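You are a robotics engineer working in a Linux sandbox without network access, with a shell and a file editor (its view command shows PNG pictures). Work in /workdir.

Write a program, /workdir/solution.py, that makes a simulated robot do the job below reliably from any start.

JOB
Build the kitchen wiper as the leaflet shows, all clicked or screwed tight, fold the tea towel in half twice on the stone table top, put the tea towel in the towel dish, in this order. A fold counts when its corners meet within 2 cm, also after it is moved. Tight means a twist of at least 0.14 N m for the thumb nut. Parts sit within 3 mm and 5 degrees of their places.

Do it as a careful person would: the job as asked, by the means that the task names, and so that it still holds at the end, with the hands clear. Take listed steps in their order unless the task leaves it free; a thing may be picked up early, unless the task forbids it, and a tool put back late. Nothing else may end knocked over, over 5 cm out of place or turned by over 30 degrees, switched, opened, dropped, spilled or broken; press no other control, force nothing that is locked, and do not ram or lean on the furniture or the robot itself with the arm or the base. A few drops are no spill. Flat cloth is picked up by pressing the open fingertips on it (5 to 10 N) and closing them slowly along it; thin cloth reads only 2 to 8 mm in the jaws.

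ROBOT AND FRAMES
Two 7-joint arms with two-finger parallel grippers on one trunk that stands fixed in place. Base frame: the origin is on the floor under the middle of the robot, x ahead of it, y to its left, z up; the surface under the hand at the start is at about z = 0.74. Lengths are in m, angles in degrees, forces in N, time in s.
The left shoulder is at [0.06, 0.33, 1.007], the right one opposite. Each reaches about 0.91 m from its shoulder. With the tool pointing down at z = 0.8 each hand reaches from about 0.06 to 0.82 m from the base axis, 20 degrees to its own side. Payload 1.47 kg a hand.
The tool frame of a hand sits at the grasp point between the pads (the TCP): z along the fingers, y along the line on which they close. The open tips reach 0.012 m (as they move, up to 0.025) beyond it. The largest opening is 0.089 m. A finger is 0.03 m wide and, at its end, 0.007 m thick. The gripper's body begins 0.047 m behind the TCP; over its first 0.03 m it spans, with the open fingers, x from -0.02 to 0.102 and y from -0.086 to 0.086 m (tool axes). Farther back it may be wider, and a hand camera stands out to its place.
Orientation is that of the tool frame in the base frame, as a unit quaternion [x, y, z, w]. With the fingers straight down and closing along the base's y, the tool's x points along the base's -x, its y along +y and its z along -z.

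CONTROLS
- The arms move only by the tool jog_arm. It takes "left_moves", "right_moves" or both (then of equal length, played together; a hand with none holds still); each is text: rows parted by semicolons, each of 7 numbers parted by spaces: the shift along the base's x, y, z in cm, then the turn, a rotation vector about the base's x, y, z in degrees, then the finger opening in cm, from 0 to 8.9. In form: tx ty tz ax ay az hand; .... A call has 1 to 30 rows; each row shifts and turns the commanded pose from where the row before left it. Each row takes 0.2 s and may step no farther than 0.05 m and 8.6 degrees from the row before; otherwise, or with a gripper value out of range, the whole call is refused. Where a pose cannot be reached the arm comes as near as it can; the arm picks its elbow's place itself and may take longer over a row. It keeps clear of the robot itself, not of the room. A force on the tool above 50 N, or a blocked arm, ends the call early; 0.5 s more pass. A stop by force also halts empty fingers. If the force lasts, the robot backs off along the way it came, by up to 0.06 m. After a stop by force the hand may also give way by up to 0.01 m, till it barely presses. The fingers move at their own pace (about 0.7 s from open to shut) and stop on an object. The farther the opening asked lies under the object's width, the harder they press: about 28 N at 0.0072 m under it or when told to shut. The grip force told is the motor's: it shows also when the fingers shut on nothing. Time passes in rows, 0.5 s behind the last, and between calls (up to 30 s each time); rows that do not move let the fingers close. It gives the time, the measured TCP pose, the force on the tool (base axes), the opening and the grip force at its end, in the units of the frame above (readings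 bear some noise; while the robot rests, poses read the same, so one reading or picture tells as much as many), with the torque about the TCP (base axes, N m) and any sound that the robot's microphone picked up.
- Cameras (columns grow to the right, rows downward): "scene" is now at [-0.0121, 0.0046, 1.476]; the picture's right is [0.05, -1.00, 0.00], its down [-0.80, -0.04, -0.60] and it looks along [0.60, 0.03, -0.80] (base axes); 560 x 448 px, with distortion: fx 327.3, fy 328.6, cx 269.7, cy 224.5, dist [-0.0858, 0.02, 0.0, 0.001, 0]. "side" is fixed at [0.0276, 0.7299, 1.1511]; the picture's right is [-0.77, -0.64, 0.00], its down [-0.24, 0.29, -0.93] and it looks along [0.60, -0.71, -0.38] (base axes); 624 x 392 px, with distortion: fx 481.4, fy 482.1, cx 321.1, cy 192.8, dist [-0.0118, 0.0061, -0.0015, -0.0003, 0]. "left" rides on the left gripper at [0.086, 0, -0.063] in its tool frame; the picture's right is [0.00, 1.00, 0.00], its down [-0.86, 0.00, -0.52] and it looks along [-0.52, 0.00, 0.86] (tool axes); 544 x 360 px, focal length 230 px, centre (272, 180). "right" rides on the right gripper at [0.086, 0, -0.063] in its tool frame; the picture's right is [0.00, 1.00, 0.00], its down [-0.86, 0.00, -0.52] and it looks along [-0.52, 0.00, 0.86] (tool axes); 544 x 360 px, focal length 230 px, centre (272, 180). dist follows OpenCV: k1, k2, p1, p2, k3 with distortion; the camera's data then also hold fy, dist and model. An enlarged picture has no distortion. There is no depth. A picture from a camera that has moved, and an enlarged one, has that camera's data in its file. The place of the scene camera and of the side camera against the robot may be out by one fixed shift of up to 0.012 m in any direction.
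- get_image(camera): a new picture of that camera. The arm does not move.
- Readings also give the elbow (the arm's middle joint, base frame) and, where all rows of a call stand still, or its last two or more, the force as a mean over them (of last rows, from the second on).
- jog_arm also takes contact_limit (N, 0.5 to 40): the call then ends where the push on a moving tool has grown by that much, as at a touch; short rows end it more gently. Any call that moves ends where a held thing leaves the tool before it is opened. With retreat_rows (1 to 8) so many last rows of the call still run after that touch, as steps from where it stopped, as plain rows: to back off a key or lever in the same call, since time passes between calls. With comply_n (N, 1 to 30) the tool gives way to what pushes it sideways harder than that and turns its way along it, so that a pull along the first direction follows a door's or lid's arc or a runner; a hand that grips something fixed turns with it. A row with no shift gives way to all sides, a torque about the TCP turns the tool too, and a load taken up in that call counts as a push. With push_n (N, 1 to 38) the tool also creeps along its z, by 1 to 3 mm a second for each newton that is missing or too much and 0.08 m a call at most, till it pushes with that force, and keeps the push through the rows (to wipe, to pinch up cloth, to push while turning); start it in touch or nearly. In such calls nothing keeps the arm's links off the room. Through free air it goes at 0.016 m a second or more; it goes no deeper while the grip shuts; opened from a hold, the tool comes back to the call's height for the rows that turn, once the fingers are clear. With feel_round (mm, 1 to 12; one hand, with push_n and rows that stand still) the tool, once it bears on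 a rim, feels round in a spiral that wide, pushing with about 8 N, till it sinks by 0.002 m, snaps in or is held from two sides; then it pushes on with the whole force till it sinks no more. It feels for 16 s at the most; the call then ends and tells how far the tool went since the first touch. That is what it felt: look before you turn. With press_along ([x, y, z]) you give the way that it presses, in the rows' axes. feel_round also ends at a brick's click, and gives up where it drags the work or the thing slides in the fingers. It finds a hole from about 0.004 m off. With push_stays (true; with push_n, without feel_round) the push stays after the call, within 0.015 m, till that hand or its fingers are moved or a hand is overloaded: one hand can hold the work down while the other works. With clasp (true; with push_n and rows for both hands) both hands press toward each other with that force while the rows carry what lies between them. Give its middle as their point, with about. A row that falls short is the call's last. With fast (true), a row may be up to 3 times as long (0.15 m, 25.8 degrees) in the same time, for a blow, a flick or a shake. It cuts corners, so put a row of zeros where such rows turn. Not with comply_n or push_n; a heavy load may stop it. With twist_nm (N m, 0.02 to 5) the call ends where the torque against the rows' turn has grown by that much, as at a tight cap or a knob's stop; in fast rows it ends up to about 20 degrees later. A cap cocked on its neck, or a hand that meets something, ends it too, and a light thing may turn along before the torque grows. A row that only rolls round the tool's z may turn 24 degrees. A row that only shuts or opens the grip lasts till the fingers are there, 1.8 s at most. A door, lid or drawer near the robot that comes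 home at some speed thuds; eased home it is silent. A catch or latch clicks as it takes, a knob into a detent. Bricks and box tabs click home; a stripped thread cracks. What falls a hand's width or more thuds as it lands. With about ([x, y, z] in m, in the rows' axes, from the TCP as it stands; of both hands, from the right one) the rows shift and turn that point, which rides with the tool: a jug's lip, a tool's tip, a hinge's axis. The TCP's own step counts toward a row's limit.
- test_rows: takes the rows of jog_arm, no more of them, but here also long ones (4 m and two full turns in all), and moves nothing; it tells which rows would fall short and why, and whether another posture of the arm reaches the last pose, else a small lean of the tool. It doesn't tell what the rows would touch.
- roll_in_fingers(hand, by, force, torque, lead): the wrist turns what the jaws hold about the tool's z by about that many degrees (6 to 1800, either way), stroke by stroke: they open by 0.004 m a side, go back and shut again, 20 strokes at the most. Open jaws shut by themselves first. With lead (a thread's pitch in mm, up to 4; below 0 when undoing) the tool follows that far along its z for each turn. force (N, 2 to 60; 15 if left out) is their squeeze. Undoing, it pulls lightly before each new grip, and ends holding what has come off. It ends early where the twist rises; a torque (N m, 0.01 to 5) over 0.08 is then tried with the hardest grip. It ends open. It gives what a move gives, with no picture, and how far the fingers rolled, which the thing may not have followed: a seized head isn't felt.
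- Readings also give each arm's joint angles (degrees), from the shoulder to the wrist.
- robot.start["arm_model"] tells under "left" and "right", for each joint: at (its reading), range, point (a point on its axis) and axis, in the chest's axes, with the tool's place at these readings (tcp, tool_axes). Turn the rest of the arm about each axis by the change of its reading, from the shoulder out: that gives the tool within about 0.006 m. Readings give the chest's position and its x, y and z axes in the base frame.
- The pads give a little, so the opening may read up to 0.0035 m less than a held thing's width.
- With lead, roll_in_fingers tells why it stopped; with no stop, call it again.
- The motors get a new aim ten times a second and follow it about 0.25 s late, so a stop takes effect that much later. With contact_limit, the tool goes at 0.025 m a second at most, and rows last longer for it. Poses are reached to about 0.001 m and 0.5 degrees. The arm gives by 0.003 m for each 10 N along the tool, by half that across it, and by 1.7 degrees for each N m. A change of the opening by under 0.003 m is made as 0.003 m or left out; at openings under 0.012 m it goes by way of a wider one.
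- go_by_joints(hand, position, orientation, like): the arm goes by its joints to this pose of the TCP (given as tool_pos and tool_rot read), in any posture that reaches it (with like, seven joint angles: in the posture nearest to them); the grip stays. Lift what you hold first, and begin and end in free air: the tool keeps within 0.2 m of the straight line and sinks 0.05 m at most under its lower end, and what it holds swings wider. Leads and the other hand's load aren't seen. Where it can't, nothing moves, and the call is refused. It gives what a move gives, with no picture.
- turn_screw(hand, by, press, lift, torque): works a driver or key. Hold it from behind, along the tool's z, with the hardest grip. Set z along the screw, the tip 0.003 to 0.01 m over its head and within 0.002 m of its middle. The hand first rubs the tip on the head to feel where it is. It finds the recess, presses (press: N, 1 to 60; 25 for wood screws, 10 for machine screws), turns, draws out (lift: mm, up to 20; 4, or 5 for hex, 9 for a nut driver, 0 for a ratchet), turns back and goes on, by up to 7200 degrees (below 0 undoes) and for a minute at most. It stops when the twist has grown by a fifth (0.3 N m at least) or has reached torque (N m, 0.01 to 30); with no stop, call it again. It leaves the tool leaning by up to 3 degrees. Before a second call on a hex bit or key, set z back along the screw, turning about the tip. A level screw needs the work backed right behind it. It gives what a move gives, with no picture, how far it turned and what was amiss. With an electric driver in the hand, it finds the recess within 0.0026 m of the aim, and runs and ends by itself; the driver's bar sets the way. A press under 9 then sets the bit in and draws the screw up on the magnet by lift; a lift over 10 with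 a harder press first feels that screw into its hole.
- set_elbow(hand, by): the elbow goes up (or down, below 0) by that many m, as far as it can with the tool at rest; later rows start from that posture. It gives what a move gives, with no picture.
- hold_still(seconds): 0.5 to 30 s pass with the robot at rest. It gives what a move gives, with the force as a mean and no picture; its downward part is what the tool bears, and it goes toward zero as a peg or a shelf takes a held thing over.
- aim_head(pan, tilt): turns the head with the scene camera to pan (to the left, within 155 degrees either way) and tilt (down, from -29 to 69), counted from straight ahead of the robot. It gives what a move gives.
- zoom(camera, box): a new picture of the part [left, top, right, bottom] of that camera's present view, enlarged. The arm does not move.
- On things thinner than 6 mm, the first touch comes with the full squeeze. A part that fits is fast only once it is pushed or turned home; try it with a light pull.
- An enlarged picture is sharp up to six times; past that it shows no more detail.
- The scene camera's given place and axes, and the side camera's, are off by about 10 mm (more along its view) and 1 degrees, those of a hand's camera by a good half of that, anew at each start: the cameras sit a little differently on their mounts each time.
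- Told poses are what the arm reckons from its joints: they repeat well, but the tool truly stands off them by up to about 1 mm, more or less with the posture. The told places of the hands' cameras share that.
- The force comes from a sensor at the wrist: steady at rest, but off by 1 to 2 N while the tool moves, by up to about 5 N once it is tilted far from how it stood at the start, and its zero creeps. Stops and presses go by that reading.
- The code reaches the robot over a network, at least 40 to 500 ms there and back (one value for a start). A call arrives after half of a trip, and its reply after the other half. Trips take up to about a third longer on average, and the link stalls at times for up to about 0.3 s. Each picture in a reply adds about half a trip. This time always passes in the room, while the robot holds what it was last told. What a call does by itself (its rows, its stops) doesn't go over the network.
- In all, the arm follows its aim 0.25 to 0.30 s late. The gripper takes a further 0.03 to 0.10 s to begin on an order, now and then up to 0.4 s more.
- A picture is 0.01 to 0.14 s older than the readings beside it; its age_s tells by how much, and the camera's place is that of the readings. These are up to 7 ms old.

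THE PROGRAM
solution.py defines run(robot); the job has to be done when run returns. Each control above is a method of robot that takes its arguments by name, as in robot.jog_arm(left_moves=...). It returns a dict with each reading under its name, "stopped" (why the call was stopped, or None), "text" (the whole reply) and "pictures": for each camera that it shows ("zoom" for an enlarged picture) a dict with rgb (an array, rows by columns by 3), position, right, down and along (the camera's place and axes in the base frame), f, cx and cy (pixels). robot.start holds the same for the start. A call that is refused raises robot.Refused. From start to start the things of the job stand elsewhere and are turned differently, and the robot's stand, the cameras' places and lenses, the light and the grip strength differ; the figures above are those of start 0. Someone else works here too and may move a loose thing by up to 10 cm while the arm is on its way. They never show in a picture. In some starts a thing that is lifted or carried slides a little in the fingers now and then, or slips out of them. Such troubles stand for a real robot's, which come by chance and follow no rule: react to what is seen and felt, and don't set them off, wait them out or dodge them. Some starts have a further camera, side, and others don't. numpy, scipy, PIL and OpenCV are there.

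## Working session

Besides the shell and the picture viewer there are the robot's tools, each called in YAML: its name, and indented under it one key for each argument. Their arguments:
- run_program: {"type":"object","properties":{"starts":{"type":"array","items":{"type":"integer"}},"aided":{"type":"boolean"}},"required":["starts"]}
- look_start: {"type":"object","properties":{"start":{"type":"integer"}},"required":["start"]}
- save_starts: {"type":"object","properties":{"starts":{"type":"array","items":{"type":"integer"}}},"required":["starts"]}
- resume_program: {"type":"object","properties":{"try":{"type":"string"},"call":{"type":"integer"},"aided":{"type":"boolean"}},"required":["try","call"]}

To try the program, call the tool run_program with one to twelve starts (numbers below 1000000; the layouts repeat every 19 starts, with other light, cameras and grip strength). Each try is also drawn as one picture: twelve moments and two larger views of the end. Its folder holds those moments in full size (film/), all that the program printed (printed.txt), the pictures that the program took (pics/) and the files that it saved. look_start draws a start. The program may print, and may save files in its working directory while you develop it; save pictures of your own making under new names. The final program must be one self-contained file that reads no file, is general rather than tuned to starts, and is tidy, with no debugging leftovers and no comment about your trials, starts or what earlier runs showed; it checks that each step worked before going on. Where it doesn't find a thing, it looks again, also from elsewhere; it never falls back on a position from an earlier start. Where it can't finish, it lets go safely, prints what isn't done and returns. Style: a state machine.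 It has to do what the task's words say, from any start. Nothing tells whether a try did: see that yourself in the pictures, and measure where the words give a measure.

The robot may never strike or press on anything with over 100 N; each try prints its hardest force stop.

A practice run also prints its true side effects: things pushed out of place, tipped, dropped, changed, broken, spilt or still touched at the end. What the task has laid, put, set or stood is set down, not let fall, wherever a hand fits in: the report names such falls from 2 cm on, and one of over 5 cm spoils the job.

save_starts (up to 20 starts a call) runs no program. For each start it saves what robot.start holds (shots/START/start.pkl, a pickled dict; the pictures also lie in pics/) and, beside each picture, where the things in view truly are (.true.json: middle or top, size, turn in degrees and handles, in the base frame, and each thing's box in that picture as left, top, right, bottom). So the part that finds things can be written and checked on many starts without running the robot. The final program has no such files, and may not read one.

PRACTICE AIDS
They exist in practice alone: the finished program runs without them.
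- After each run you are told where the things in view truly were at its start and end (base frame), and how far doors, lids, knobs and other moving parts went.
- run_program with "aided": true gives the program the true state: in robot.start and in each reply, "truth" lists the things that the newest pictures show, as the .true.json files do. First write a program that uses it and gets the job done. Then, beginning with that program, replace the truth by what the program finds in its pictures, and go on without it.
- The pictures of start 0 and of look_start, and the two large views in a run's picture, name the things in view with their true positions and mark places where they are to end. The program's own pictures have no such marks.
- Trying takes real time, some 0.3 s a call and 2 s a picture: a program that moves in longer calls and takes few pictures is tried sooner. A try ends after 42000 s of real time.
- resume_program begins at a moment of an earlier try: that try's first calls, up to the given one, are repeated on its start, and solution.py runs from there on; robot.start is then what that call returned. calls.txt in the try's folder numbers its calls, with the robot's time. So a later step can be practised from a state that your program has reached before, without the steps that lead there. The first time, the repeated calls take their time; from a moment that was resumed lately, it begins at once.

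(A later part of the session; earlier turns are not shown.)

```bash
cd /workdir/dev; cat p0_head.py p1_motion.py
```

```text
"""Build the kitchen wiper, fold the tea towel twice and put it in the towel dish."""
import collections
import enum
import functools
import itertools
import math
import re
from dataclasses import dataclass, field, replace

import cv2
import numpy as np
from scipy import ndimage, optimize, spatial
from scipy.spatial.transform import Rotation

TABLE_Z = 0.74
MM = 0.001
UP = np.array([0.0, 0.0, 1.0])


class Setback(Exception):
    """A step did not work; the state machine may look again and repeat it."""


class Lost(Setback):
    """A part is not where it should be."""


def unit(vector):
    vector = np.asarray(vector, float)
    return vector / max(np.linalg.norm(vector), 1e-12)


def distance(a, b):
    """Distance of two points as seen from above."""
    return math.hypot(a[0] - b[0], a[1] - b[1])


def wrap(angle, period=360.0):
    return (angle + period / 2) % period - period / 2


def heading(angle):
    return np.array([math.cos(math.radians(angle)), math.sin(math.radians(angle)), 0.0])


def bearing(vector):
    return math.degrees(math.atan2(vector[1], vector[0]))


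def at_height(point, z):
    return np.array([point[0], point[1], z])


def turn_z(angle):
    return Rotation.from_euler("z", angle, degrees=True).as_matrix()


def turn_by(rotation_vector):
    return Rotation.from_rotvec(rotation_vector, degrees=True).as_matrix()


def rotation_vector(matrix):
    return Rotation.from_matrix(matrix).as_rotvec(degrees=True)


@dataclass(frozen=True)
class Frame:
    """Place and axes of a thing, a tool or a camera."""

    pos: np.ndarray
    axes: np.ndarray = field(default_factory=lambda: np.eye(3))

    @classmethod
    def level(cls, pos, yaw=0.0):
        return cls(np.array(pos, float), turn_z(yaw))

    @property
    def yaw(self):
        return bearing(self.axes[:, 0])

    @property
    def tilt(self):
        return math.degrees(math.acos(min(1.0, abs(self.axes[2, 2]))))

    def world(self, points):
        return np.asarray(points, float) @ self.axes.T + self.pos

    def local(self, points):
        return (np.asarray(points, float) - self.pos) @ self.axes

    def inverse(self):
        return Frame(-self.pos @ self.axes, self.axes.T)

    def shifted(self, shift):
        return Frame(self.pos + shift, self.axes)

    def raised(self, height):
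        return self.shifted(height * UP)

    def __matmul__(self, other):
        return Frame(self.world(other.pos), self.axes @ other.axes)


# ---------------------------------------------------------------- arms

FINGERS_DOWN = np.diag([-1.0, 1.0, -1.0])
WIDE_OPEN = 0.089
CAMERA_IN_TOOL = np.array([0.086, 0.0, -0.063])
ROW_SHIFT, ROW_TURN, MAX_ROWS = 0.045, 8.0, 30
ROLL_MARGIN, NEAREST, SPARE_REACH = 28.0, 0.21, 0.008
UPPER_ARM, FOREARM, WRIST, HAND = 0.297, 0.351, 0.076, 0.247
GIVE, STRETCH = 0.00047, 0.00012  # m for each N of a push: along the fingers, and outwards


def tool_frame(pos, yaw, lean=(0.0, 0.0, 0.0)):
    """Fingers down, the hand camera looking along `yaw`, then leant by a rotation vector."""
    return Frame(np.array(pos, float), turn_by(lean) @ turn_z(yaw) @ FINGERS_DOWN)


def yaw_and_lean(tool):
    fingers = tool.axes[:, 2]
    lean = unit(np.cross(-UP, fingers)) * math.degrees(math.acos(np.clip(-fingers[2], -1, 1)))
    return bearing(-(turn_by(-lean) @ tool.axes)[:, 0]), lean


def lean_towards(direction, angle):
    """The lean that points the fingers this far out of the vertical, along a bearing."""
    return angle * heading(direction - 90.0)


def tip_length(opening):
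    """How far the fingertips reach beyond the tool's grasp point."""
    return np.interp(opening, [0.0, 0.016, 0.03, 0.048, 0.07, 0.089],
                     [0.0247, 0.025, 0.0246, 0.023, 0.0186, 0.0122])


class Arm:
    """One arm with its gripper. It keeps track of the pose that it was last told."""

    def __init__(self, body, side):
        self.body, self.side = body, side
        self.model = {key: np.array(value, float)
                      for key, value in body.robot.start["arm_model"][side].items()}
        self.chest = Frame(np.array(body.readings["chest position"], float),
                           np.array(body.readings["chest axes"], float).T)
        self.shoulder = self.chest.world(self.model["point"][0])
        self.aim = self.pose
        self.opening = min(self.width, WIDE_OPEN)
        self.is_stuck = False

    def reading(self, name):
        return self.body.readings[f"{self.side}_{name}"]

    @property
    def pose(self):
        return Frame(np.array(self.reading("tool_pos"), float),
                     Rotation.from_quat(self.reading("tool_rot")).as_matrix())

    @property
    def width(self):
        return self.reading("grip_width")

    @property
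    def holds_something(self):
        return self.reading("finger_force") > 2 and self.width > self.opening + 0.5 * MM

    @property
    def force(self):
        return np.array(self.reading("contact_force"), float)

    @property
    def torque(self):
        return np.array(self.reading("torque"), float)

    @property
    def is_contorted(self):
        """Whether the joints have drifted away from the plain posture with the elbow up."""
        _, _, upper_arm, elbow, forearm, wrist, _ = self.reading("joint angles")
        return self.is_stuck or max(abs(upper_arm), abs(forearm)) > 45 or wrist < 5 or elbow < 20

    def azimuth(self, point):
        return bearing(np.asarray(point) - self.shoulder)

    def roll(self, tool):
        """The hand's yaw against the arm's direction; the wrist cannot turn through 0."""
        return (yaw_and_lean(tool)[0] - self.azimuth(tool.world([0, 0, -0.25]))) % 360.0

    def spare_reach(self, tool):
        """How much farther the arm could stretch at this pose; below 0 it cannot take it."""
        if not ROLL_MARGIN <= self.roll(tool) <= 360.0 - ROLL_MARGIN:
            return -1.0
        fingers = tool.axes[:, 2]
        to_wrist = tool.pos - HAND * fingers - self.shoulder
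        along = to_wrist @ fingers
        across = np.linalg.norm(to_wrist - along * fingers) - WRIST
        return UPPER_ARM + FOREARM - math.hypot(along, across)

    def within_reach(self, tool):
        """The pose, drawn towards the shoulder as far as it lies beyond the arm's easy reach."""
        spare = self.spare_reach(tool) - SPARE_REACH
        return tool.shifted(1.3 * spare * heading(self.azimuth(tool.pos))) if -1 < spare < 0 else tool

    def balls(self, tool):
        """Middles of balls that together cover the forearm and the hand, with the elbow up."""
        fingers = tool.axes[:, 2]
        flange = tool.pos - HAND * fingers
        wrist = flange - WRIST * unit(np.cross(np.cross(fingers, flange - self.shoulder), fingers))
        line, length = unit(wrist - self.shoulder), np.linalg.norm(wrist - self.shoulder)
        along = (UPPER_ARM ** 2 - FOREARM ** 2 + length ** 2) / (2 * length)
        elbow = self.shoulder + along * line + math.sqrt(max(UPPER_ARM ** 2 - along ** 2, 0)) * unit(UP - line[2] * line)
        return np.vstack([np.linspace(elbow, wrist, 7), np.linspace(flange, tool.pos - 0.08 * fingers, 4),
                          tool.world([[0.06, 0, -0.09], [0, 0.008, -0.07], [0, -0.008, -0.07]])])

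    def poses_between(self, start, goal, step, least=1):
        (yaw, lean), (goal_yaw, goal_lean) = yaw_and_lean(start), yaw_and_lean(goal)
        turn = wrap(goal_yaw - yaw)
        turn += 360.0 * round((self.roll(goal) - self.roll(start) - turn) / 360.0)
        angle = math.hypot(turn, np.linalg.norm(goal_lean - lean)) * (1 + start.tilt / 200)
        count = max(least, math.ceil(np.linalg.norm(goal.pos - start.pos) / step),
                    math.ceil(angle / ROW_TURN))
        return [tool_frame(start.pos + t * (goal.pos - start.pos), yaw + t * turn,
                           lean + t * (goal_lean - lean))
                for t in np.arange(1, count + 1) / count]

    def path(self, goals, step=ROW_SHIFT):
        """Poses, a row apart, through the goals; each goal is held for a row."""
        poses = [self.aim]
        for goal in goals:
            poses += self.poses_between(poses[-1], goal, step) + [goal]
        return poses[1:-1]

    def rows(self, poses, openings=None):
        text = []
        for before, after, opening in zip([self.aim] + poses, poses, openings or itertools.repeat(self.opening)):
            numbers = [*100 * (after.pos - before.pos),
                       *rotation_vector(after.axes @ before.axes.T), 100 * opening]
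            text.append(" ".join(f"{number:.4f}" for number in numbers))
        return "; ".join(text)

    def move(self, *goals, step=ROW_SHIFT, opening=None, **options):
        if opening is not None:
            self.opening = min(opening, WIDE_OPEN)
        return self.body.play({self: self.path(goals, step)}, **options)

    def stay(self, rows=1, opening=None, **options):
        if opening is not None:
            self.opening = min(opening, WIDE_OPEN)
        return self.body.play({self: [self.aim] * rows}, **options)

    def has_arrived(self, goal, tolerance=0.006):
        """After a move through free air: whether the hand is at its goal. The aim is kept from drifting off."""
        pose = self.pose
        share = 0.3 if np.linalg.norm(pose.pos - self.aim.pos) < 0.006 else 1.0
        self.aim = Frame(self.aim.pos + share * (pose.pos - self.aim.pos),
                         turn_by(share * rotation_vector(pose.axes @ self.aim.axes.T)) @ self.aim.axes)
        return np.linalg.norm(pose.pos - goal.pos) < tolerance

    def reach(self, *goals, **options):
        """Move through free air, and insist on arriving."""
        for way in (goals, goals[-1:]):
            if self.move(*way, **options)["stopped"]:
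                break
            if self.has_arrived(goals[-1]):
                return
        self.is_stuck = True
        raise Setback(f"the {self.side} hand did not get where it was sent")

    def lower(self, goal, limit, step=0.005):
        """Go towards the goal until a touch; returns the height that is left."""
        self.move(goal, step=step, contact_limit=limit)
        return self.pose.pos[2] - goal.pos[2]

    def come_down_to(self, goal):
        """Descend to the goal and make up for what the joints' friction keeps it off."""
        self.reach(goal, step=0.006)
        pose = self.pose
        self.move(Frame(2 * goal.pos - at_height(pose.pos, goal.pos[2]), goal.axes @ pose.axes.T @ goal.axes))

    def drawn_in(self, force):
        """The shift that makes up for how the arm stretches outwards when it pushes down."""
        return -STRETCH * force * heading(self.azimuth(self.aim.pos))

    def push(self, force, before=0.0, rows=3, **options):
        """Raise the push along the fingers to this force."""
        poses = [self.aim.shifted(self.drawn_in(force - before) * row / rows) for row in range(1, rows + 1)]
        return self.body.play({self: poses}, push_n=force, **options)

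    def shut_slowly(self, force, step=0.004):
        """Shut the fingers bit by bit while they push with this force."""
        openings = [*np.arange(self.opening - step, 0.012, -step), 0.0, 0.0]
        moves = self.rows([self.aim] * len(openings), openings)
        self.body.call("jog_arm", push_n=force, **{f"{self.side}_moves": moves})
        self.aim, self.opening = self.pose, 0.0

    def spin(self, angle, rate=23.0, **options):
        """Roll about the fingers, clockwise as seen from above, by `rate` degrees a row."""
        turns = np.linspace(0, angle, math.ceil(abs(angle) / rate) + 1)[1:] if angle else [0.0]
        return self.body.play({self: [self.aim @ Frame.level([0, 0, 0], turn) for turn in turns]}, **options)

    def back_off(self, height):
        """Rise from a push, which leaves the commanded pose an unknown way under the tool."""
        goal = self.pose.raised(height)
        self.move(self.aim.raised(height))
        self.aim = self.pose
        if goal.pos[2] - self.pose.pos[2] > 3 * MM:
            self.move(goal)

    def take_posture(self, goal):
        """Go to the goal by the joints, into the posture with the elbow up."""
        sign = self.model["axis"][0][2]
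        roll = self.roll(goal) - 180.0
        like = [sign * self.azimuth(goal.pos), 0.0, 0.0, 120.0, 0.0, 60.0, -sign * roll]
        self.body.call("go_by_joints", hand=self.side, position=goal.pos.tolist(), like=like,
                       orientation=Rotation.from_matrix(goal.axes).as_quat().tolist())
        self.aim = goal if np.linalg.norm(self.pose.pos - goal.pos) < 3 * MM else self.pose
        self.is_stuck = False


class Body:
    """The robot's controls and its latest readings."""

    def __init__(self, robot):
        self.robot = robot
        self.readings = dict(robot.start)
        self.sounds = []
        self.left, self.right = Arm(self, "left"), Arm(self, "right")
        self.arms = (self.left, self.right)

    def other(self, arm):
        return self.right if arm is self.left else self.left

    def call(self, control, **arguments):
        try:
            reply = getattr(self.robot, control)(**arguments)
        except self.robot.Refused as refusal:
            raise Setback(f"{control} was refused: {refusal}") from refusal
        self.readings.update(reply)
        self.sounds += re.findall("heard: (.*)", reply["text"])
        return reply

    def move_together(self, stages, step=ROW_SHIFT, **options):
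        """Move the arms in step through stages; each stage gives a pose for each of them."""
        paths = {arm: [arm.aim] for arm in stages[0]}
        for stage in stages:
            count = max(len(arm.poses_between(paths[arm][-1], goal, step)) for arm, goal in stage.items())
            for arm, goal in stage.items():
                paths[arm] += arm.poses_between(paths[arm][-1], goal, step, count)
        return self.play({arm: poses[1:] for arm, poses in paths.items()}, **options)

    def play(self, paths, **options):
        """Play a list of poses for one arm or for both, until its end or a stop."""
        length = max(map(len, paths.values()))
        paths = {arm: poses + poses[-1:] * (length - len(poses)) for arm, poses in paths.items()}
        for first in range(0, length, MAX_ROWS):
            parts = {arm: poses[first:first + MAX_ROWS] for arm, poses in paths.items()}
            moves = {f"{arm.side}_moves": arm.rows(poses) for arm, poses in parts.items()}
            reply = self.call("jog_arm", **moves, **options)
            for arm, poses in parts.items():
                strayed = reply["stopped"] or "push_n" in options or f"{arm.side} hand out of reach" in reply["text"]
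                arm.aim = arm.pose if strayed else poses[-1]
            if reply["stopped"]:
                break
        return reply
```

```bash
cd /workdir/dev; cat p6_wiper.py
```

```text
# ---------------------------------------------------------------- building the wiper

HEAD_ROOMS = [block((-127, 127), (-34, 26), (0,)), block((-22, 22), (-34, 36), (0,))]
WIPER_ROOMS = HEAD_ROOMS + [block((-36, 36), (0, 210), (0,))]
WORK_POINTS = np.array([(-108, 0, 0), (108, 0, 0), (0, EYE, 0)]) * MM
SNAP_KINDS, PRESSES = (BUTTON, PAD, EYELET), (14, 22, 30, 38)
ASIDE = 0.36
SNUG, TIGHT = 0.08, 0.19
STROKE_END, NUT_OPENING = ROLL_MARGIN + 10, 0.030


def intrudes(points, places, yaw, rooms):
    """For each place, whether one of the points lies in the rooms of a thing put there."""
    axes = turn_z(yaw)[:2, :2]
    local = (points[:, :2] @ axes)[None] - (places[:, :2] @ axes)[:, None]
    return np.any([np.all((local > room[0, :2]) & (local < room[-1, :2]), axis=2).any(axis=1) for room in rooms], axis=0)


def room_round(kind, margin):
    low, high = kind.tops.min(axis=0) - margin, kind.tops.max(axis=0) + margin
    return block((low[0], high[0]), (low[1], high[1]), (0,)) / MM


def thinned(points, step=0.008):
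    return points[np.unique((points[:, :2] / step).round(), axis=0, return_index=True)[1]]


class Builder:
    """Knows how each step of the leaflet is done. The left hand builds; the right one may fetch."""

    def __init__(self, hands):
        self.hands, self.bench = hands, hands.bench
        self.arm = hands.body.left
        self.step = 0
        self.site = None

    @property
    def seat(self):
        return SEATS[self.step]

    @property
    def snapped(self):
        return any("snap" in sound or "click" in sound for sound in self.hands.body.sounds)

    def places(self):
        grid = np.meshgrid(np.arange(self.bench.front, 0.76, 0.015), np.arange(-0.2, self.bench.left_end, 0.015), TABLE_Z)
        return np.stack(grid, axis=-1).reshape(-1, 3)

    def has_room(self, places, yaw, rooms, obstacles):
        """For each place, whether the rooms lie on the table, short of the leaflet and of the obstacles."""
        corners = places[:, None] + np.vstack(rooms) @ turn_z(yaw).T
        fits = ((corners[..., 0] > self.bench.front + 0.005) & (corners[..., 1] < self.bench.left_end)
                & (self.bench.leaflet.foot.local(corners)[..., 0] < -0.04)).all(axis=1)
        fits[fits] = ~intrudes(thinned(obstacles), places[fits], yaw, rooms)
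        return fits

    def reach_cost(self, points):
        reach = np.hypot(*np.moveaxis(points - self.arm.shoulder, -1, 0)[:2])
        return (np.maximum(reach - 0.58, 0) / 0.1) ** 2 + (np.maximum(0.33 - reach, 0) / 0.07) ** 2 \
            + 100 * ((reach > 0.69) | (reach < 0.25))

    def site_cost(self, places, yaw, whole, ignored):
        """How much trouble it is to build at each place, up to the buttons or the whole wiper."""
        rooms = [room + 0.003 * np.sign(room) for room in (WIPER_ROOMS if whole else HEAD_ROOMS)]
        cost = 100.0 * ~self.has_room(places, yaw, rooms, np.vstack([self.bench.towel, self.bench.dish.tops]))
        cost += self.reach_cost(places[:, None] + WORK_POINTS[:2 + whole] @ turn_z(yaw).T).max(axis=1)
        for part in self.bench.parts:
            if part.kind is not ignored:
                own = rooms if part.kind in (NUT, PAD, EYELET) else rooms[:len(HEAD_ROOMS)]
                cost += (1 if part.kind.is_round else 8) * intrudes(thinned(part.tops, 0.004), places, yaw, own)
        azimuths = np.degrees(np.arctan2(*(places - self.arm.shoulder)[:, 1::-1].T))
        return cost + whole * np.maximum(abs(wrap(yaw + 90 - azimuths)) - 130, 0) / 20

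    def choose_site(self):
        """The place for the coming steps that is easy to reach and needs the fewest things moved."""
        here, options = self.bench.work.frame, []
        choices = [(at_height(here.pos, TABLE_Z)[None], here.yaw + turn, True) for turn in ((0, 180) if self.step == 0 else (0,))]
        near = self.places()[self.reach_cost(self.places()) < 1]
        for places, yaw, stays in choices + [(near, yaw, False) for yaw in range(0, 360, 15)]:
            ignored = self.seat.kind if stays else None
            cost = self.site_cost(places, yaw, True, ignored)
            if self.step < HANDLE_STEP:
                cost = np.minimum(cost, self.site_cost(places, yaw, False, ignored) + 1.2)
            if not stays:
                cost += 1 + np.hypot(*(places - here.pos)[:, :2].T) + abs(wrap(yaw - here.yaw, 360 if self.step else 180)) / 360
            options.append((cost.min(), Frame.level(places[np.argmin(cost)], yaw)))
        cost, self.site = min(options, key=lambda option: option[0])
        log("site", round(cost, 2), self.site.pos, round(self.site.yaw), "from", here.pos, round(here.yaw))
        if cost > 50:
            raise Setback("there is no room to build the wiper")

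    @property
    def rooms(self):
        return HEAD_ROOMS if self.step < HANDLE_STEP else WIPER_ROOMS

    def any_grasps(self, part, awkward=False):
        """The grasps by either hand, awkward ones only if there are no others; a leaning hand reaches farther."""
        grasps = [grasp for arm in self.hands.body.arms for grasp in self.hands.grasps(part, arm, awkward)]
        return grasps if grasps or awkward else self.any_grasps(part, True)

    def fetching_grasp(self, part):
        grasps = self.any_grasps(part)
        if not grasps:
            raise Setback(f"no hand can get at the {part.kind.name}")
        return min(grasps, key=lambda grasp: grasp.cost + 5 * (grasp.arm is not self.arm))

    def first_to_move(self, part):
        """The part itself if a hand can get at it, else the nearest thing that hems it in."""
        gaps = {thing: np.hypot(*(thing.tops - part.middle)[:, :2].T).min() for thing in self.bench.things if thing is not part}
        near = sorted((thing for thing in gaps if gaps[thing] < 0.07), key=gaps.get)
        return next((thing for thing in [part, *near] if self.any_grasps(thing)), part)

    def can_lay(self, grasp, frame):
        """Whether the arm can set the part down there. Its wrist leans farthest sideways and inwards."""
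        arm, tool = grasp.arm, grasp.tool_to_lay(frame)
        return can_take(arm, grasp.tool_for(frame)) and (not grasp.tipping or (
            can_take(arm, tool, 0.03) and abs(arm.roll(tool) - 180) > 70
            and self.bench.leaflet.foot.local(arm.balls(tool))[:, 0].max() < -0.08))

    def free_spot(self, grasp):
        """A place near the held part, off the building site, where the left hand can grip it well."""
        part = grasp.part
        rooms = [room_round(part.kind, 0.028 if part.kind.is_round else 0.012)]
        site = self.site.world([point for room in (WIPER_ROOMS if part.kind in (NUT, PAD, EYELET) else HEAD_ROOMS) for point in
                                itertools.product(*(np.arange(low, high + 1e-6, 0.012) for low, high in zip(room[0], room[-1])))])
        obstacles, options = np.vstack([self.bench.obstacles(part, sheet=False), site]), []
        start = grasp.frame.yaw
        for turn in range(-180, 180, 15):
            places = self.places()
            places = places[self.has_room(places, start + turn, rooms, obstacles)]
            for place in places[np.argsort(np.hypot(*(places - part.frame.pos)[:, :2].T))][::3]:
                spot = Part(part.kind, Frame.level(place, start + turn))
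                radial = (grasp.toppled or not part.kind.is_round) and abs(wrap(
                    spot.frame.yaw + part.kind.grip_yaw - self.arm.azimuth(spot.middle), 180)) < 40
                cost = distance(spot.middle, part.middle) / 0.1 + abs(turn) / 90 + self.reach_cost(spot.middle)
                if cost < 50 and not radial and self.can_lay(grasp, spot.frame):
                    options.append((cost, spot.frame))
        for _, frame in sorted(options, key=lambda option: option[0]):
            if hand_gaps(grasp.tool_to_lay(frame), grasp.opening, self.bench.obstacles(part)).min() > 4 * MM:
                return frame
        raise Setback(f"there is no free spot for the {part.kind.name}")

    def in_the_way(self, frame):
        return [part for part in self.bench.parts if intrudes(part.tops, frame.pos[None], frame.yaw, self.rooms)[0]]

    def site_frames(self):
        """The frames that the work may have on its site; the bare head is the same either way round."""
        return [self.site @ Frame.level([0, 0, 0], turn) for turn in ((0, 180) if self.step == 0 else (0,))]

    def move_work(self):
        """Put the work on its site, or halfway where the wrist cannot turn it that far."""
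        self.hands.pick(self.bench.work, self.fetching_grasp)
        grasp = self.hands.load
        goals = [frame for frame in self.site_frames() if can_take(grasp.arm, grasp.tool_for(frame))]
        goal = min(goals, key=lambda frame: abs(grasp.arm.roll(grasp.tool_for(frame)) - grasp.arm.roll(grasp.tool)), default=None)
        self.hands.put_down(goal or self.free_spot(grasp))

    def set_aside(self):
        """Put the finished wiper where it leaves the most room for the towel."""
        self.hands.pick(self.bench.work, self.fetching_grasp)
        grasp, options = self.hands.load, []
        obstacles = self.bench.obstacles(grasp.part, sheet=False)
        for yaw in range(0, 360, 15):
            places = self.places()
            for place in places[self.has_room(places, yaw, WIPER_ROOMS, obstacles)]:
                frame = Frame.level(place, yaw)
                tool = grasp.tool_for(frame)
                if can_take(grasp.arm, tool, 0.03) and self.reach_cost(tool.pos) < 1:
                    turn = abs(grasp.arm.roll(tool) - grasp.arm.roll(grasp.tool))
                    options.append((min(frame.world(np.vstack(WIPER_ROOMS))[:, 1].min(), ASIDE) - turn / 4000, frame))
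        self.hands.put_down(max(options, key=lambda option: option[0], default=(0, grasp.part.frame))[1])

    def work_is_on_site(self):
        work = self.bench.work
        for frame in self.site_frames():
            if distance(work.frame.pos, frame.pos) < 0.006 and abs(wrap(work.frame.yaw - frame.yaw)) < 3:
                work.frame = Frame.level(work.frame.pos, work.frame.yaw + self.site.yaw - frame.yaw)
                return True
        return False

    def seat_frames(self, grasp, margin=8.0):
        """The frames that the part may have on its seat and that the hand can give it, best first."""
        obstacles = self.bench.leaflet.sheet(60, 45)
        frames = [frame for frame in self.seat.frames(self.bench.work.frame)
                  if can_take(self.arm, grasp.tool_for(frame))
                  and abs(self.arm.roll(grasp.tool_for(frame)) - 180) < 180 - ROLL_MARGIN - margin
                  and hand_gaps(grasp.tool_for(frame), grasp.opening, obstacles).min() > 0.008]
        return sorted(frames, key=lambda frame: abs(self.arm.roll(grasp.tool_for(frame)) - 180))

    def fitting_grasps(self, part):
        """The grasps with which the left hand can put the part on its seat, best first."""
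        grasps = [replace(grasp, fits=True) for grasp in self.hands.grasps(part, self.arm) if self.seat_frames(grasp)]
        return sorted(grasps, key=lambda grasp: grasp.cost + abs(
            self.arm.roll(grasp.tool_for(self.seat_frames(grasp)[0])) - self.arm.roll(grasp.tool)) / 60)

    def best_grasp(self, part):
        return (self.fitting_grasps(part) or [self.fetching_grasp(part)])[0]

    def next_part(self):
        parts = [part for part in self.bench.parts if part.kind is self.seat.kind]
        if not parts:
            raise Lost(f"a {self.seat.kind.name} is missing")
        return min(parts, key=lambda part: distance(part.middle, self.bench.work.middle) + (not self.fitting_grasps(part)))

    def bring(self):
        """Measure the work from beside the held part; returns the part's frame on its seat."""
        hands, work, grasp = self.hands, self.bench.work, self.hands.load
        above = (self.seat.entry + 12) * MM
        for _ in range(3):
            before = work.frame
            hands.carry(self.seat_frame(grasp).raised(above).shifted(before.axes @ self.seat.aside * MM))
            hands.look_at(self.arm, work, bearer_shape(self.step), Part(grasp.part.kind, grasp.frame).solids)
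            if distance(before.pos, work.frame.pos) < 0.008:
                break
        if any(self.seat.aside):
            hands.carry(self.seat_frame(grasp).raised(above))
        hands.measure_hold()
        return self.seat_frame(grasp)

    def seat_frame(self, grasp):
        frames = self.seat_frames(grasp, 0.0)
        if not frames:
            raise Setback(f"the hand cannot bring the {grasp.part.kind.name} to its place")
        return frames[0]

    def insert(self, frame):
        """Lower the held part onto its pegs; returns whether it went on."""
        arm, seat = self.arm, self.seat
        seated = self.hands.load.tool_for(frame)
        self.hands.move_load(arm.path([seated.raised((seat.entry + 10) * MM)]))
        self.hands.body.sounds.clear()
        unloaded = arm.force[2]
        arm.come_down_to(seated.raised((seat.entry + 3) * MM))
        if abs(arm.force[2] - unloaded) > 3 and not self.snapped:
            arm.back_off(0.02)
            raise Setback(f"the {seat.kind.name} touches the work too early")
        log("  off", (arm.pose.pos - seated.pos) * 1000, rotation_vector(arm.pose.axes @ seated.axes.T))
        bottom = Frame(at_height(arm.aim.pos, seated.pos[2] - MM), arm.aim.axes)
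        for _ in range(3):
            touch = arm.lower(bottom, 5, 0.002) - MM
            log("  left", (arm.pose.pos - seated.pos) * 1000)
            if seat.kind in SNAP_KINDS or touch > seat.rest * MM:
                arm.push(10)
                log("  pushed", (arm.pose.pos - seated.pos) * 1000)
            left = arm.pose.pos[2] - seated.pos[2]
            if left < seat.rest * MM or touch - left < 4 * MM:
                break
        if not grips(arm, seat.kind):
            raise Lost(f"the {seat.kind.name} slipped out of the fingers")
        return left < seat.rest * MM or self.snapped or not self.comes_off(unloaded)

    def comes_off(self, unloaded):
        """Draw the held part back. If the work comes along, the part has caught hold, and is set down again."""
        arm, pressed = self.arm, self.arm.pose
        arm.back_off(0.02)
        is_free = unloaded - arm.force[2] < 1.0
        if not is_free:
            arm.lower(pressed, 5)
        return is_free

    def over_top(self, height):
        """The pose with shut fingertips this high over the top of the seated part."""
        top = self.bench.work.frame.world((np.add(self.seat.place, self.seat.press_at) + self.seat.kind.height * UP) * MM)
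        return tool_frame(top + (tip_length(0.0) + height) * UP, yaw_and_lean(self.arm.aim)[0])

    def feel_top(self):
        """Touch the part's top with shut fingers; returns how much too high it stands."""
        arm = self.arm
        arm.reach(self.over_top(0.014))
        arm.stay(opening=0.0)
        excess = arm.lower(self.over_top(-0.003), 4, 0.003) - 0.003
        log("  top", excess * 1000)
        return excess

    def press_home(self):
        """Press on the part's top, harder and harder, until it snaps in; returns whether it is home."""
        arm = self.arm
        self.feel_top()
        for before, force in zip((0, *PRESSES), PRESSES):
            arm.push(force, before)
            if self.snapped:
                break
        excess = arm.pose.pos[2] - self.over_top(0).pos[2]
        log("  pressed", force, self.snapped, excess * 1000)
        arm.back_off(0.03)
        return self.snapped or abs(excess + 0.8 * MM) < 0.6 * MM

    def stroke(self, angle, rate, push, twist):
        """Turn the nut, pressing so that the work cannot turn along; returns whether it got stuck."""
        arm = self.arm
        arm.stay(opening=0.0)
        if not grips(arm, NUT):
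            raise Lost("the thumb nut is not between the fingers")
        unloaded = arm.aim.pos
        arm.move(arm.aim.shifted(arm.drawn_in(push) - GIVE * push * UP))
        stopped = arm.spin(min(angle, arm.roll(arm.aim) - STROKE_END), rate, twist_nm=twist)["stopped"]
        plate = self.seat.frames(self.bench.work.frame)[0].pos[2]
        scraping = arm.pose.pos[2] - tip_length(arm.width) < plate + 0.7 * MM
        arm.move(Frame(unloaded, arm.aim.axes))
        arm.stay(opening=NUT_OPENING)
        return "torque" in (stopped or "") and not scraping

    def screw_down(self):
        """Run the nut down its stud in long strokes, then tighten it slowly."""
        arm, place = self.arm, self.seat.frames(self.bench.work.frame)[0].pos
        grip = place + (tip_length(NUT.grip_width * MM) + 0.0065) * UP
        if self.hands.load:
            self.hands.load = None
            self.stroke(360, 23, 11, SNUG)
        else:
            arm.reach(tool_frame(grip + 0.025 * UP, yaw_and_lean(arm.aim)[0]), opening=NUT_OPENING)
            if arm.lower(tool_frame(grip, yaw_and_lean(arm.aim)[0]), 4) > 2 * MM:
                raise Lost("the fingers met something on their way to the thumb nut")
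        snug, slow_strokes = False, 0
        for _ in range(18):
            arm.move(tool_frame(grip, yaw_and_lean(arm.aim)[0]))
            arm.spin(min(0.0, arm.roll(arm.aim) - (STROKE_END + 45 if snug else 360 - STROKE_END)))
            if not snug:
                snug = self.stroke(360, 23, 11, SNUG)
            elif self.stroke(40, 2.5, 16, TIGHT):
                return
            else:
                slow_strokes += 1
                snug = slow_strokes % 2 == 1
        raise Setback("the thumb nut does not get tight")

    def go_to_seat(self):
        """Bring the empty hand over the place of this step."""
        seat = self.seat
        for frame in seat.frames(self.bench.work.frame):
            point = frame.world(np.array([*seat.kind.grip_point, 0]) * MM)
            tool = tool_frame(at_height(point, TRAVEL_Z), frame.yaw + seat.kind.grip_yaw)
            for pose in (tool, tool @ Frame.level([0, 0, 0], 180)):
                if can_take(self.arm, pose) and hand_gaps(pose, WIDE_OPEN, self.bench.obstacles()).min() > 0.005:
                    return self.hands.go(self.arm, pose, 0.04)
        raise Setback("the hand cannot get over the work")

    def sits_on_work(self):
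        """Whether the part of this step is seen on the work, which is measured anew for that."""
        work, kind = self.bench.work, self.seat.kind
        seen = Part(work.kind if kind.is_round else WORK_KINDS[self.step + 1], work.frame)
        self.hands.look_at(self.arm, seen, bearer_shape(self.step) if kind.is_round else seen.kind.shape)
        work.frame = seen.frame
        if not kind.is_round:
            return True
        place = self.seat.frames(work.frame)[0]
        view = self.hands.eyes[self.arm].look(place.world(kind.close_shape.points), 0.012)
        frame = follow_shape(kind.close_shape, place, view, (0.3, 0.3, 3, 0, 0, 0))
        return frame is not None and distance(frame.pos, place.pos) < 3 * MM

    def advance(self):
        """Go on to the next step. Pressing and screwing may have shifted the work, so it is measured after them."""
        work, site, was_round = self.bench.work, self.site, self.seat.kind.is_round
        self.step, self.site = self.step + 1, None
        work.kind = WORK_KINDS[self.step]
        if was_round:
            self.hands.look_at(self.arm, work, bearer_shape(self.step - 1))
        if site and distance(work.frame.pos, site.pos) < 0.02 and self.step != HANDLE_STEP:
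            self.site = work.frame

    def part_is_unaccounted_for(self):
        """Whether the table holds one part fewer of this step's kind than the steps left need."""
        if self.step == len(SEATS):
            return False
        kind, place = self.seat.kind, self.seat.frames(self.bench.work.frame)[0].pos
        self.bench.parts = [part for part in self.bench.parts
                            if part.kind is not kind or distance(part.frame.pos, place) > 0.006
                            or part.is_toppled or part.frame.tilt > 8 or part.frame.pos[2] - place[2] > 0.011]
        return sum(part.kind is kind for part in self.bench.parts) < sum(seat.kind is kind for seat in SEATS[self.step:])
```

```bash
cd /workdir/dev; cat p5_hands.py p8_survey.py
```

```text
# ---------------------------------------------------------------- picking up and putting down

TRAVEL_Z = 0.83
HOVER = 0.045
SQUEEZE, JAW_PLAY = 0.008, 0.013
TIPPING = 68
PARKING = {"left": tool_frame([0.36, 0.42, 1.05], 100), "right": tool_frame([0.36, -0.45, 1.05], 100)}


def hand_blocks(opening):
    """Boxes that hold the whole hand with its camera, in the tool frame."""
    half, tip = opening / 2 / MM, tip_length(opening) / MM
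    blocks = [block((-20, 102), (-45, 45), (-77, -47)), block((-42, 110), (-55, 55), (-250, -77))]
    for side, (thickness, top, bottom) in itertools.product(
            (-1, 1), ((7.5, tip - 22, tip), (15, tip - 45, tip - 22), (32, -77, tip - 45))):
        blocks.append(block((-15, 15), (side * half, side * (half + thickness)), (top, bottom)))
    return blocks


def hand_gaps(tool, opening, points):
    """How far the points that are near the hand lie from it."""
    near = points[np.hypot(*(points - tool.pos)[:, :2].T) < 0.25]
    return np.append(gaps_to_boxes(tool.local(near), hand_blocks(opening)), 0.1)


def can_take(arm, tool, spare=SPARE_REACH):
    return (arm.spare_reach(tool) > spare and distance(tool.world([0, 0, -HAND]), arm.shoulder) > NEAREST
            and distance(tool.pos, arm.shoulder) > 0.75 * NEAREST)


def grips(arm, kind):
    return -min(4, kind.grip_width / 2) < arm.width / MM - kind.grip_width < 2


@dataclass
class Grasp:
    """A way to grip a part: the hand, its pose, and the part's frame as seen from the tool.

    A toppled part is handled as if it stood upright, until the hand leans by `tipping` to stand it up.
    """

    part: Part
    arm: Arm
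    tool: Frame
    held: Frame
    cost: float
    opening: float = WIDE_OPEN
    fits: bool = False
    toppled: bool = False
    tipping: float = 0.0

    def tool_for(self, frame):
        return frame @ self.held.inverse()

    def tool_to_lay(self, frame):
        pivot = frame.pos + 0.01 * UP
        return Frame(pivot, turn_by(lean_towards(frame.yaw + 180, self.tipping))) @ self.tool_for(frame).shifted(-pivot)

    @property
    def frame(self):
        """Where the held part is now."""
        return self.arm.pose @ self.held


def grasp_pose(part, yaw, lean, along):
    """The tool's pose with its lowest edge just over the table and the part between the pads."""
    kind = part.kind
    point = part.middle + along * MM * heading(yaw)
    tool = tool_frame(np.zeros(3), yaw, lean_towards(yaw + 180, lean))
    corner = tool.world([-0.015, 0, tip_length(kind.grip_width * MM)])
    place = at_height(point, part.frame.pos[2] + kind.grip_floor * MM) + 0.015 * (1 - lean / 45) * heading(yaw)
    return tool.shifted(place - corner)


def ways_to_grip(part, arm, awkward):
    """The grasps of a part that lies flat or askew; the hand tilts with it."""
    kind, level = part.kind, Frame.level(part.frame.pos, part.frame.yaw)
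    tilt = part.frame @ level.inverse()
    yaws = range(0, 360, 10) if kind.is_round else [level.yaw + kind.grip_yaw + turn for turn in (0, 180)]
    ways = [(lean, along) for lean in range(0, 61, 5) for along in kind.grip_offsets
            if lean == 0 or along == 0 or kind.grip_offsets is ALONG_BAR] if awkward else [(0, 0)]
    for yaw, (lean, along) in itertools.product(yaws, ways):
        tool = tilt @ grasp_pose(Part(kind, level), yaw, lean, along)
        lowest = tool.world(np.vstack(hand_blocks(kind.grip_width * MM + JAW_PLAY)))[:, 2].min()
        tool = tool.raised(max(0.0, TABLE_Z - lowest))
        frame = tilt @ Frame.level(level.pos, yaw if kind.is_round else level.yaw)
        if lowest > TABLE_Z - 0.01:
            yield Grasp(part, arm, tool, tool.inverse() @ frame, lean / 3 + abs(along) / 10 + max(0.0, TABLE_Z - lowest) / MM)


def ways_to_grip_toppled(part, arm):
    """The grasps across the axis of a round part that has fallen over."""
    axis = part.frame.axes[:, 2]
    for yaw, along in itertools.product(bearing(axis) + np.arange(0, 360, 10), part.kind.grip_offsets):
        if abs(axis @ heading(yaw + 90)) < 0.15:
            frame = Frame.level(at_height(part.middle, max(part.bottom, TABLE_Z)), yaw)
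            tool = grasp_pose(Part(replace(part.kind, grip_floor=0.8), frame), yaw, 0, along)
            tips = axis @ heading(yaw) < 0.3 and along <= 0
            yield Grasp(part, arm, tool, tool.inverse() @ frame, along / 5 if tips else 12, toppled=True, tipping=TIPPING * tips)


class Hands:
    """Moves the hands over the table, and parts with them."""

    def __init__(self, body, bench):
        self.body, self.bench = body, bench
        self.eyes = {arm: Eye(arm) for arm in body.arms}
        self.load = self.handled = None
        self.viewpoint = 0

    def waypoints(self, arm, origin, goal, height):
        ends = [arm.within_reach(pose.raised(max(0.0, height - pose.pos[2]))) for pose in (origin, goal)]
        leaflet = self.bench.leaflet
        poses = [origin, ends[0], *(leaflet.kept_away(arm, end) for end in ends if leaflet), ends[1]]
        return [pose for before, pose in zip(poses, poses[1:]) if np.linalg.norm(pose.pos - before.pos) > 2 * MM] + [goal]

    def park(self, arm):
        parking, was_contorted = PARKING[arm.side], arm.is_contorted
        if np.linalg.norm(arm.aim.pos - parking.pos) > 0.02:
            arm.move(*self.waypoints(arm, arm.aim, parking, 0.9))
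        arrived = arm.has_arrived(parking, 0.02)
        if arm.pose.pos[2] < TRAVEL_Z + 0.005:
            raise Setback(f"the {arm.side} hand did not get away from the table")
        if was_contorted or arm.is_contorted or not arrived:
            arm.take_posture(parking)

    def varied(self, arm, lookout):
        yaw, lean = yaw_and_lean(lookout)
        turn = 25 * self.viewpoint * np.sign(180 - arm.roll(lookout))
        return arm.within_reach(tool_frame(lookout.pos + 0.03 * heading(120 * self.viewpoint), yaw + turn, lean))

    def tour(self, arm, lookouts):
        """Pictures of the table from each of these poses, or from beside them if the viewpoint is varied."""
        if arm.is_contorted:
            self.park(self.body.other(arm))
            self.park(arm)
        views = []
        for lookout in lookouts:
            self.go(arm, self.varied(arm, lookout) if self.viewpoint else lookout, WIDE_OPEN)
            views += self.eyes[arm].look_round()
        return views

    def go(self, arm, goal, opening=None, alone=True):
        """Travel with an empty hand, above everything on the table."""
        if alone:
            self.park(self.body.other(arm))
        first, *others = self.waypoints(arm, arm.aim, goal, TRAVEL_Z)
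        if others and arm.aim.pos[2] < TRAVEL_Z - 0.025:
            arm.reach(first)
            arm.reach(*others, opening=opening)
        else:
            arm.reach(first, *others, opening=opening)

    def grasps(self, part, arm, awkward=False):
        """The grasps that the arm can reach without touching anything else, best first.

        An awkward grasp may lean, take the part off its middle or brush the towel.
        """
        kind, obstacles, found = part.kind, self.bench.obstacles(part, towel=not awkward), []
        obstacles = obstacles[np.hypot(*(obstacles - part.middle)[:, :2].T) < (0.25 if awkward else 0.15)]
        if not part.lies_flat:
            obstacles = obstacles - 3 * MM * UP
        toppled = kind.is_round and part.is_toppled
        for grasp in ways_to_grip_toppled(part, arm) if toppled else ways_to_grip(part, arm, awkward):
            tool = grasp.tool
            if not (can_take(arm, tool) and can_take(arm, tool.raised(HOVER), 0.0)):
                continue
            for play in (JAW_PLAY, JAW_PLAY / 2):
                opening = kind.grip_width * MM + play
                gap = hand_gaps(tool, opening, obstacles).min()
                if gap > 2 * MM:
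                    brushed = np.sum(hand_gaps(tool, opening, self.bench.towel) < 2 * MM)
                    cost = max(0, 8 - gap / MM) + (JAW_PLAY - play) / MM + brushed / 3 + abs(arm.roll(tool) - 180) / 90
                    found.append(replace(grasp, opening=opening, cost=grasp.cost + cost))
        return sorted(found, key=lambda grasp: grasp.cost)

    def look_at(self, arm, part, shape, blinds=()):
        """Measure a part anew from where the hand is, searching round it if it has been moved."""
        blinds = [*blinds, *self.bench.blinds]
        for least_merit in (0.78 if part in self.bench.parts else 0.6, 0.6):
            view = self.eyes[arm].look(part.frame.world(shape.points), 0.012)
            frame = follow_shape(shape, part.frame, view, ON_TABLE, blinds, least_merit)
            part.frame = frame or self.search(arm, part, blinds)
            if frame:
                break

    def search(self, arm, part, blinds):
        """The frame of the part of that kind nearest to where it was, other than those known elsewhere."""
        span = 0.14 if part.kind.is_round else 0.3
        found = [new for view in self.eyes[arm].look_round()
                 for new in find_parts(view, [part.kind], part.middle - span, part.middle + span, blinds)
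                 if new.merit > (0.6 if part is self.bench.work else 0.8)
                 and not any(other.covers(new.middle) for other in self.bench.things if other is not part)]
        if not found:
            raise Lost(f"the {part.kind.name} is no longer where it was")
        new = min(found, key=lambda new: distance(new.middle, part.middle))
        if part.kind.reversible and abs(wrap(new.frame.yaw - part.frame.yaw)) > 90:
            return new.frame @ Frame.level([0, 0, 0], 180)
        return new.frame

    def pick(self, part, choose):
        """Look at the part from just above, unless it has been inspected, and grip it; `choose` gives the grasp."""
        self.handled, grasp = part, choose(part)
        for _ in range(4):
            self.go(grasp.arm, grasp.tool.raised(HOVER), grasp.opening)
            if part.lies_flat and not part.inspected:
                self.look_at(grasp.arm, part, part.kind.shape)
            before, grasp = grasp, choose(part)
            if grasp.arm is before.arm and np.linalg.norm(grasp.tool.pos - before.tool.pos) < 0.008 \
                    and np.linalg.norm(rotation_vector(grasp.tool.axes @ before.tool.axes.T)) < 25:
                break
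        else:
            raise Lost(f"the {part.kind.name} does not stay where it is")
        arm = grasp.arm
        arm.reach(grasp.tool.raised(HOVER - 0.008), opening=grasp.opening)
        if arm.lower(grasp.tool, 5) > 2 * MM:
            raise Lost(f"the fingers met something on their way to the {part.kind.name}")
        arm.stay(opening=max(0.0, part.kind.grip_width * MM - SQUEEZE))
        if not grips(arm, part.kind):
            raise Lost(f"the fingers missed the {part.kind.name}")
        part.frame, part.inspected = grasp.tool @ grasp.held, False
        x, _, z = arm.pose.local(part.frame.pos)
        grasp.held = Frame(np.array([x, grasp.held.pos[1], z]), grasp.held.axes)
        self.load = grasp
        self.move_load(arm.poses_between(arm.aim, arm.aim.raised(0.008), 0.005))
        if not part.kind.is_round:
            self.measure_hold()

    def move_load(self, poses):
        grasp = self.load
        stopped = self.body.play({grasp.arm: poses})["stopped"]
        if not grips(grasp.arm, grasp.part.kind):
            grasp.part.frame = Frame.level(at_height(grasp.frame.pos, TABLE_Z), grasp.frame.yaw)
            raise Lost(f"the {grasp.part.kind.name} slipped out of the fingers")
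        if stopped or not grasp.arm.has_arrived(poses[-1]):
            raise Setback(f"the {grasp.part.kind.name} did not get where it was carried")

    def measure_hold(self):
        """Measure how the held part sits between the fingers; it may have slid.

        A round part looks the same whether it has slid down or sideways, so it is gripped anew then.
        """
        grasp = self.load
        kind = grasp.part.kind
        view = self.eyes[grasp.arm].look(grasp.frame.world(kind.close_shape.points), 0.008)
        freedom = (2, 2, 0, 0, 0, 0) if kind.is_round else (2, 2, 0.7, 1, 1, 1)
        frame = follow_shape(kind.close_shape, grasp.frame, view, freedom, least_merit=0.45)
        if frame is None or (kind.is_round and distance(frame.pos, grasp.frame.pos) > 2 * MM):
            raise Setback(f"the {kind.name} does not sit well in the fingers")
        grasp.held = grasp.arm.pose.inverse() @ frame

    def carry(self, frame):
        """Carry the held part to this frame, only just above whatever lies under its way."""
        grasp = self.load
        arm, kind, goal = grasp.arm, grasp.part.kind, grasp.tool_for(frame)
        obstacles = self.bench.obstacles(grasp.part, sheet=False)
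        tree = spatial.cKDTree(obstacles[:, :2])
        fingertips = block((-15, 15), (-kind.grip_width / 2 - 8, kind.grip_width / 2 + 8), (24,))
        load = np.vstack([grasp.held.world(kind.tops[::7]), fingertips])
        floor = arm.aim.pos[2] - (Part(kind, arm.aim @ grasp.held).bottom - TABLE_Z)
        poses = [arm.aim] + arm.path(self.waypoints(arm, arm.aim, goal, 0.0), 0.02)
        tops = [obstacles[list(set().union(*tree.query_ball_point(pose.world(load)[:, :2], 0.014))), 2]
                .max(initial=TABLE_Z) for pose in poses]
        heights = np.array(tops) + floor - TABLE_Z + 0.008
        heights[0] = max(heights[0], arm.aim.pos[2])
        heights = ndimage.maximum_filter1d(heights, 3)
        poses = [Frame(at_height(pose.pos, z), pose.axes) for pose, z in zip(poses, heights)]
        poses = [arm.aim, poses[0], *poses, poses[-1], goal]
        self.move_load([row for a, b in zip(poses, poses[1:]) for row in arm.poses_between(a, b, 0.03)])

    def let_go(self):
        grasp, self.load = self.load, None
        grasp.arm.stay(opening=max(grasp.part.kind.grip_width * MM + JAW_PLAY / 2, 0.013))

    def put_down(self, frame):
        """Set the held part down on the table."""
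        grasp = self.load
        self.carry(frame.raised(0.01))
        if grasp.tipping:
            self.move_load(grasp.arm.path([grasp.tool_to_lay(frame).raised(0.012)]))
        grasp.arm.lower(grasp.tool_to_lay(frame).raised(-0.5 * MM), 4)
        grasp.part.frame = frame
        self.let_go()
        grasp.arm.reach(grasp.arm.aim.raised(HOVER))

    def get_clear(self, arm):
        """Set down whatever is caught in the fingers, and rise from the table."""
        if arm.holds_something:
            arm.lower(Frame(at_height(arm.aim.pos, TABLE_Z + tip_length(arm.width)), arm.aim.axes), 4)
            arm.stay(opening=max(arm.width + JAW_PLAY / 2, 0.013))
        if arm.pose.pos[2] < TRAVEL_Z:
            arm.back_off(TRAVEL_Z - arm.pose.pos[2])


# ---------------------------------------------------------------- looking over the table

FORWARD = lean_towards(0, 20)
LEFT_LOOKOUTS = [tool_frame([0.36, 0.08, 1.08], 0), tool_frame([0.60, 0.10, 1.08], 130, FORWARD),
                 tool_frame([0.64, 0.33, 1.08], 215, FORWARD), tool_frame([0.36, 0.42, 1.08], -20)]
RIGHT_LOOKOUTS = [tool_frame([0.38, -0.42, 1.08], 20), tool_frame([0.62, -0.25, 1.08], 180, FORWARD / 2),
                  tool_frame([0.52, -0.06, 1.0], 110)]


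class Surveyor:
    """Finds out where everything lies, and how the hand cameras sit."""

    def __init__(self, hands):
        self.hands, self.bench = hands, hands.bench
        self.left, self.right = hands.body.arms

    def sightings(self, views, kinds, blinds, freedom=ON_TABLE):
        low = (self.bench.front or PARTS_LOW[0], PARTS_LOW[1])
        return [(part, view.pixel_size(part.middle)) for view in views
                for part in find_parts(view, kinds, low, TABLE_HIGH, blinds, freedom)]

    def first_look(self):
        """Work out the left camera's mount, the leaflet's place and the table's edge."""
        bench, eye = self.bench, self.hands.eyes[self.left]
        self.right.take_posture(PARKING["right"])
        self.left.take_posture(LEFT_LOOKOUTS[0])
        views = self.hands.tour(self.left, LEFT_LOOKOUTS)
        rough = merged(self.sightings(views, (HANDLE, BAR, HEAD), (), (30, 30, 15, 0, 0, 20)))
        rough = [Part(part.kind, Frame.level(at_height(part.frame.pos, TABLE_Z), part.frame.yaw)) for part in rough]
        eye.error = mount_error(rough, views)
        views = eye.corrected(views)
        bench.leaflet = Leaflet.find(views)
        bench.front = table_edge(views, (TABLE_LOW[0], -0.6), (0.56, 0.5), 0, 1) + 0.01
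        missing = self.find_parts(views, 0)
        if HEAD in missing:
            raise Lost("the wiper head was not found")
        used = bench.obstacles()[:, 1].max()
        bench.left_end = max(used, table_edge(views, (bench.front, used + 0.01), (bench.front + 0.32, 0.9), 1, -1) - 0.05)
        log("survey", eye.error.pos * 1000, rotation_vector(eye.error.axes))
        long_parts = [part for part in bench.things if not part.kind.is_round]
        near = min((part for part in long_parts if part.kind is not STRIP), key=lambda part: abs(distance(part.middle, self.left.shoulder) - 0.45))
        eye.error = mount_error(long_parts, views + self.close_views(self.left, near, 0.01) * 2)
        log("close", eye.error.pos * 1000, rotation_vector(eye.error.axes))
        views = eye.corrected(views)
        for part in long_parts:
            part.frame = fit_shape(part.kind.shape, part.frame, views, blinds=bench.blinds)[0]
        eye = self.hands.eyes[self.right]
        right_views = self.hands.tour(self.right, RIGHT_LOOKOUTS)
        eye.error = mount_error(long_parts, right_views, measured=True)
        log("right", eye.error.pos * 1000, rotation_vector(eye.error.axes))
        right_views = eye.corrected(right_views)
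        if missing:
            self.find_parts(views + right_views, 0)
        bench.towel = carved(right_views, towel_mask, (0.005, 0.02, 0.035, 0.05), bench)
        bench.dish = find_dish(right_views, bench)

    def close_views(self, arm, part, margin):
        """Pictures of a part from four sides."""
        views = []
        for roll in (300, 220, 140, 60):
            pose = arm.within_reach(tool_frame(at_height(part.middle, 0.85), arm.azimuth(part.middle) + roll))
            self.hands.go(arm, self.bench.leaflet.kept_away(arm, pose), WIDE_OPEN)
            views.append(self.hands.eyes[arm].look(part.frame.world(part.kind.shape.points), margin))
        return views

    def look_again(self, step):
        """Find the work and the parts that are left anew; returns those of them that may have fallen."""
        bench = self.bench
        resting = [replace(thing) for thing in bench.things if thing.lies_flat and thing is not self.hands.handled]
        views = self.hands.tour(self.left, LEFT_LOOKOUTS)
        if self.find_parts(views, step):
            views += self.hands.tour(self.right, RIGHT_LOOKOUTS)
            for kind in self.find_parts(views, step):
                part = bench.work if kind is bench.work.kind else Part(kind, NO_ERROR)
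                if self.refit(part, views, step) and part is not bench.work:
                    bench.parts.append(part)
        return [thing for thing in bench.things if not (thing.lies_flat and any(
            other.kind is thing.kind and distance(other.middle, thing.middle) < 0.006 for other in resting))]

    def find_parts(self, views, step):
        """Find the work and the parts that lie flat on the table; returns the kinds of those that are missing."""
        bench, kind = self.bench, WORK_KINDS[step]
        works = merged(self.sightings(views, [kind] if step else [HEAD, BAR], bench.blinds), 0.6 if step else 0.8)
        works = [work for work in works if work.kind is kind]
        bench.work = works[0] if works else bench.work
        needed = collections.Counter(seat.kind for seat in SEATS[step:])
        parts = merged(self.sightings(views, needed, bench.blinds + (bench.work.solids if step else [])))
        bench.parts = [part for kind in KINDS for part in [part for part in parts if part.kind is kind][:needed[kind]]]
        needed.subtract(part.kind for part in bench.parts)
        return [*needed.elements()] + [WORK_KINDS[step]] * (not works)

    def refit(self, part, views, step):
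        """Find a part in the views, however it lies; returns whether they show it."""
        bench, kind = self.bench, part.kind
        seated = [Part(kind, seat.frames(bench.work.frame)[0]) for seat in SEATS[:step] if seat.kind is kind]
        taken = [other.middle for other in bench.things + seated if other is not part and other.kind.colour == kind.colour]
        guesses = [part.frame, *fallen_guesses(kind, views, (bench.front, PARTS_LOW[1]), TABLE_HIGH, bench.blinds)]
        fallen = fit_fallen(kind, guesses, views, bench.blinds, taken)
        log("  refit", kind.name, round(fallen.merit, 2), fallen.middle, fallen.frame.axes[:, 2])
        if fallen.merit > 0.55:
            part.frame = fallen.frame
        return fallen.merit > 0.55

    def inspect(self, part, step):
        """Look closely at how a part lies."""
        arm = min(self.hands.body.arms, key=lambda arm: max(distance(part.middle, arm.shoulder), 0.72))
        part.inspected = self.refit(part, self.close_views(arm, part, 0.025), step)
```

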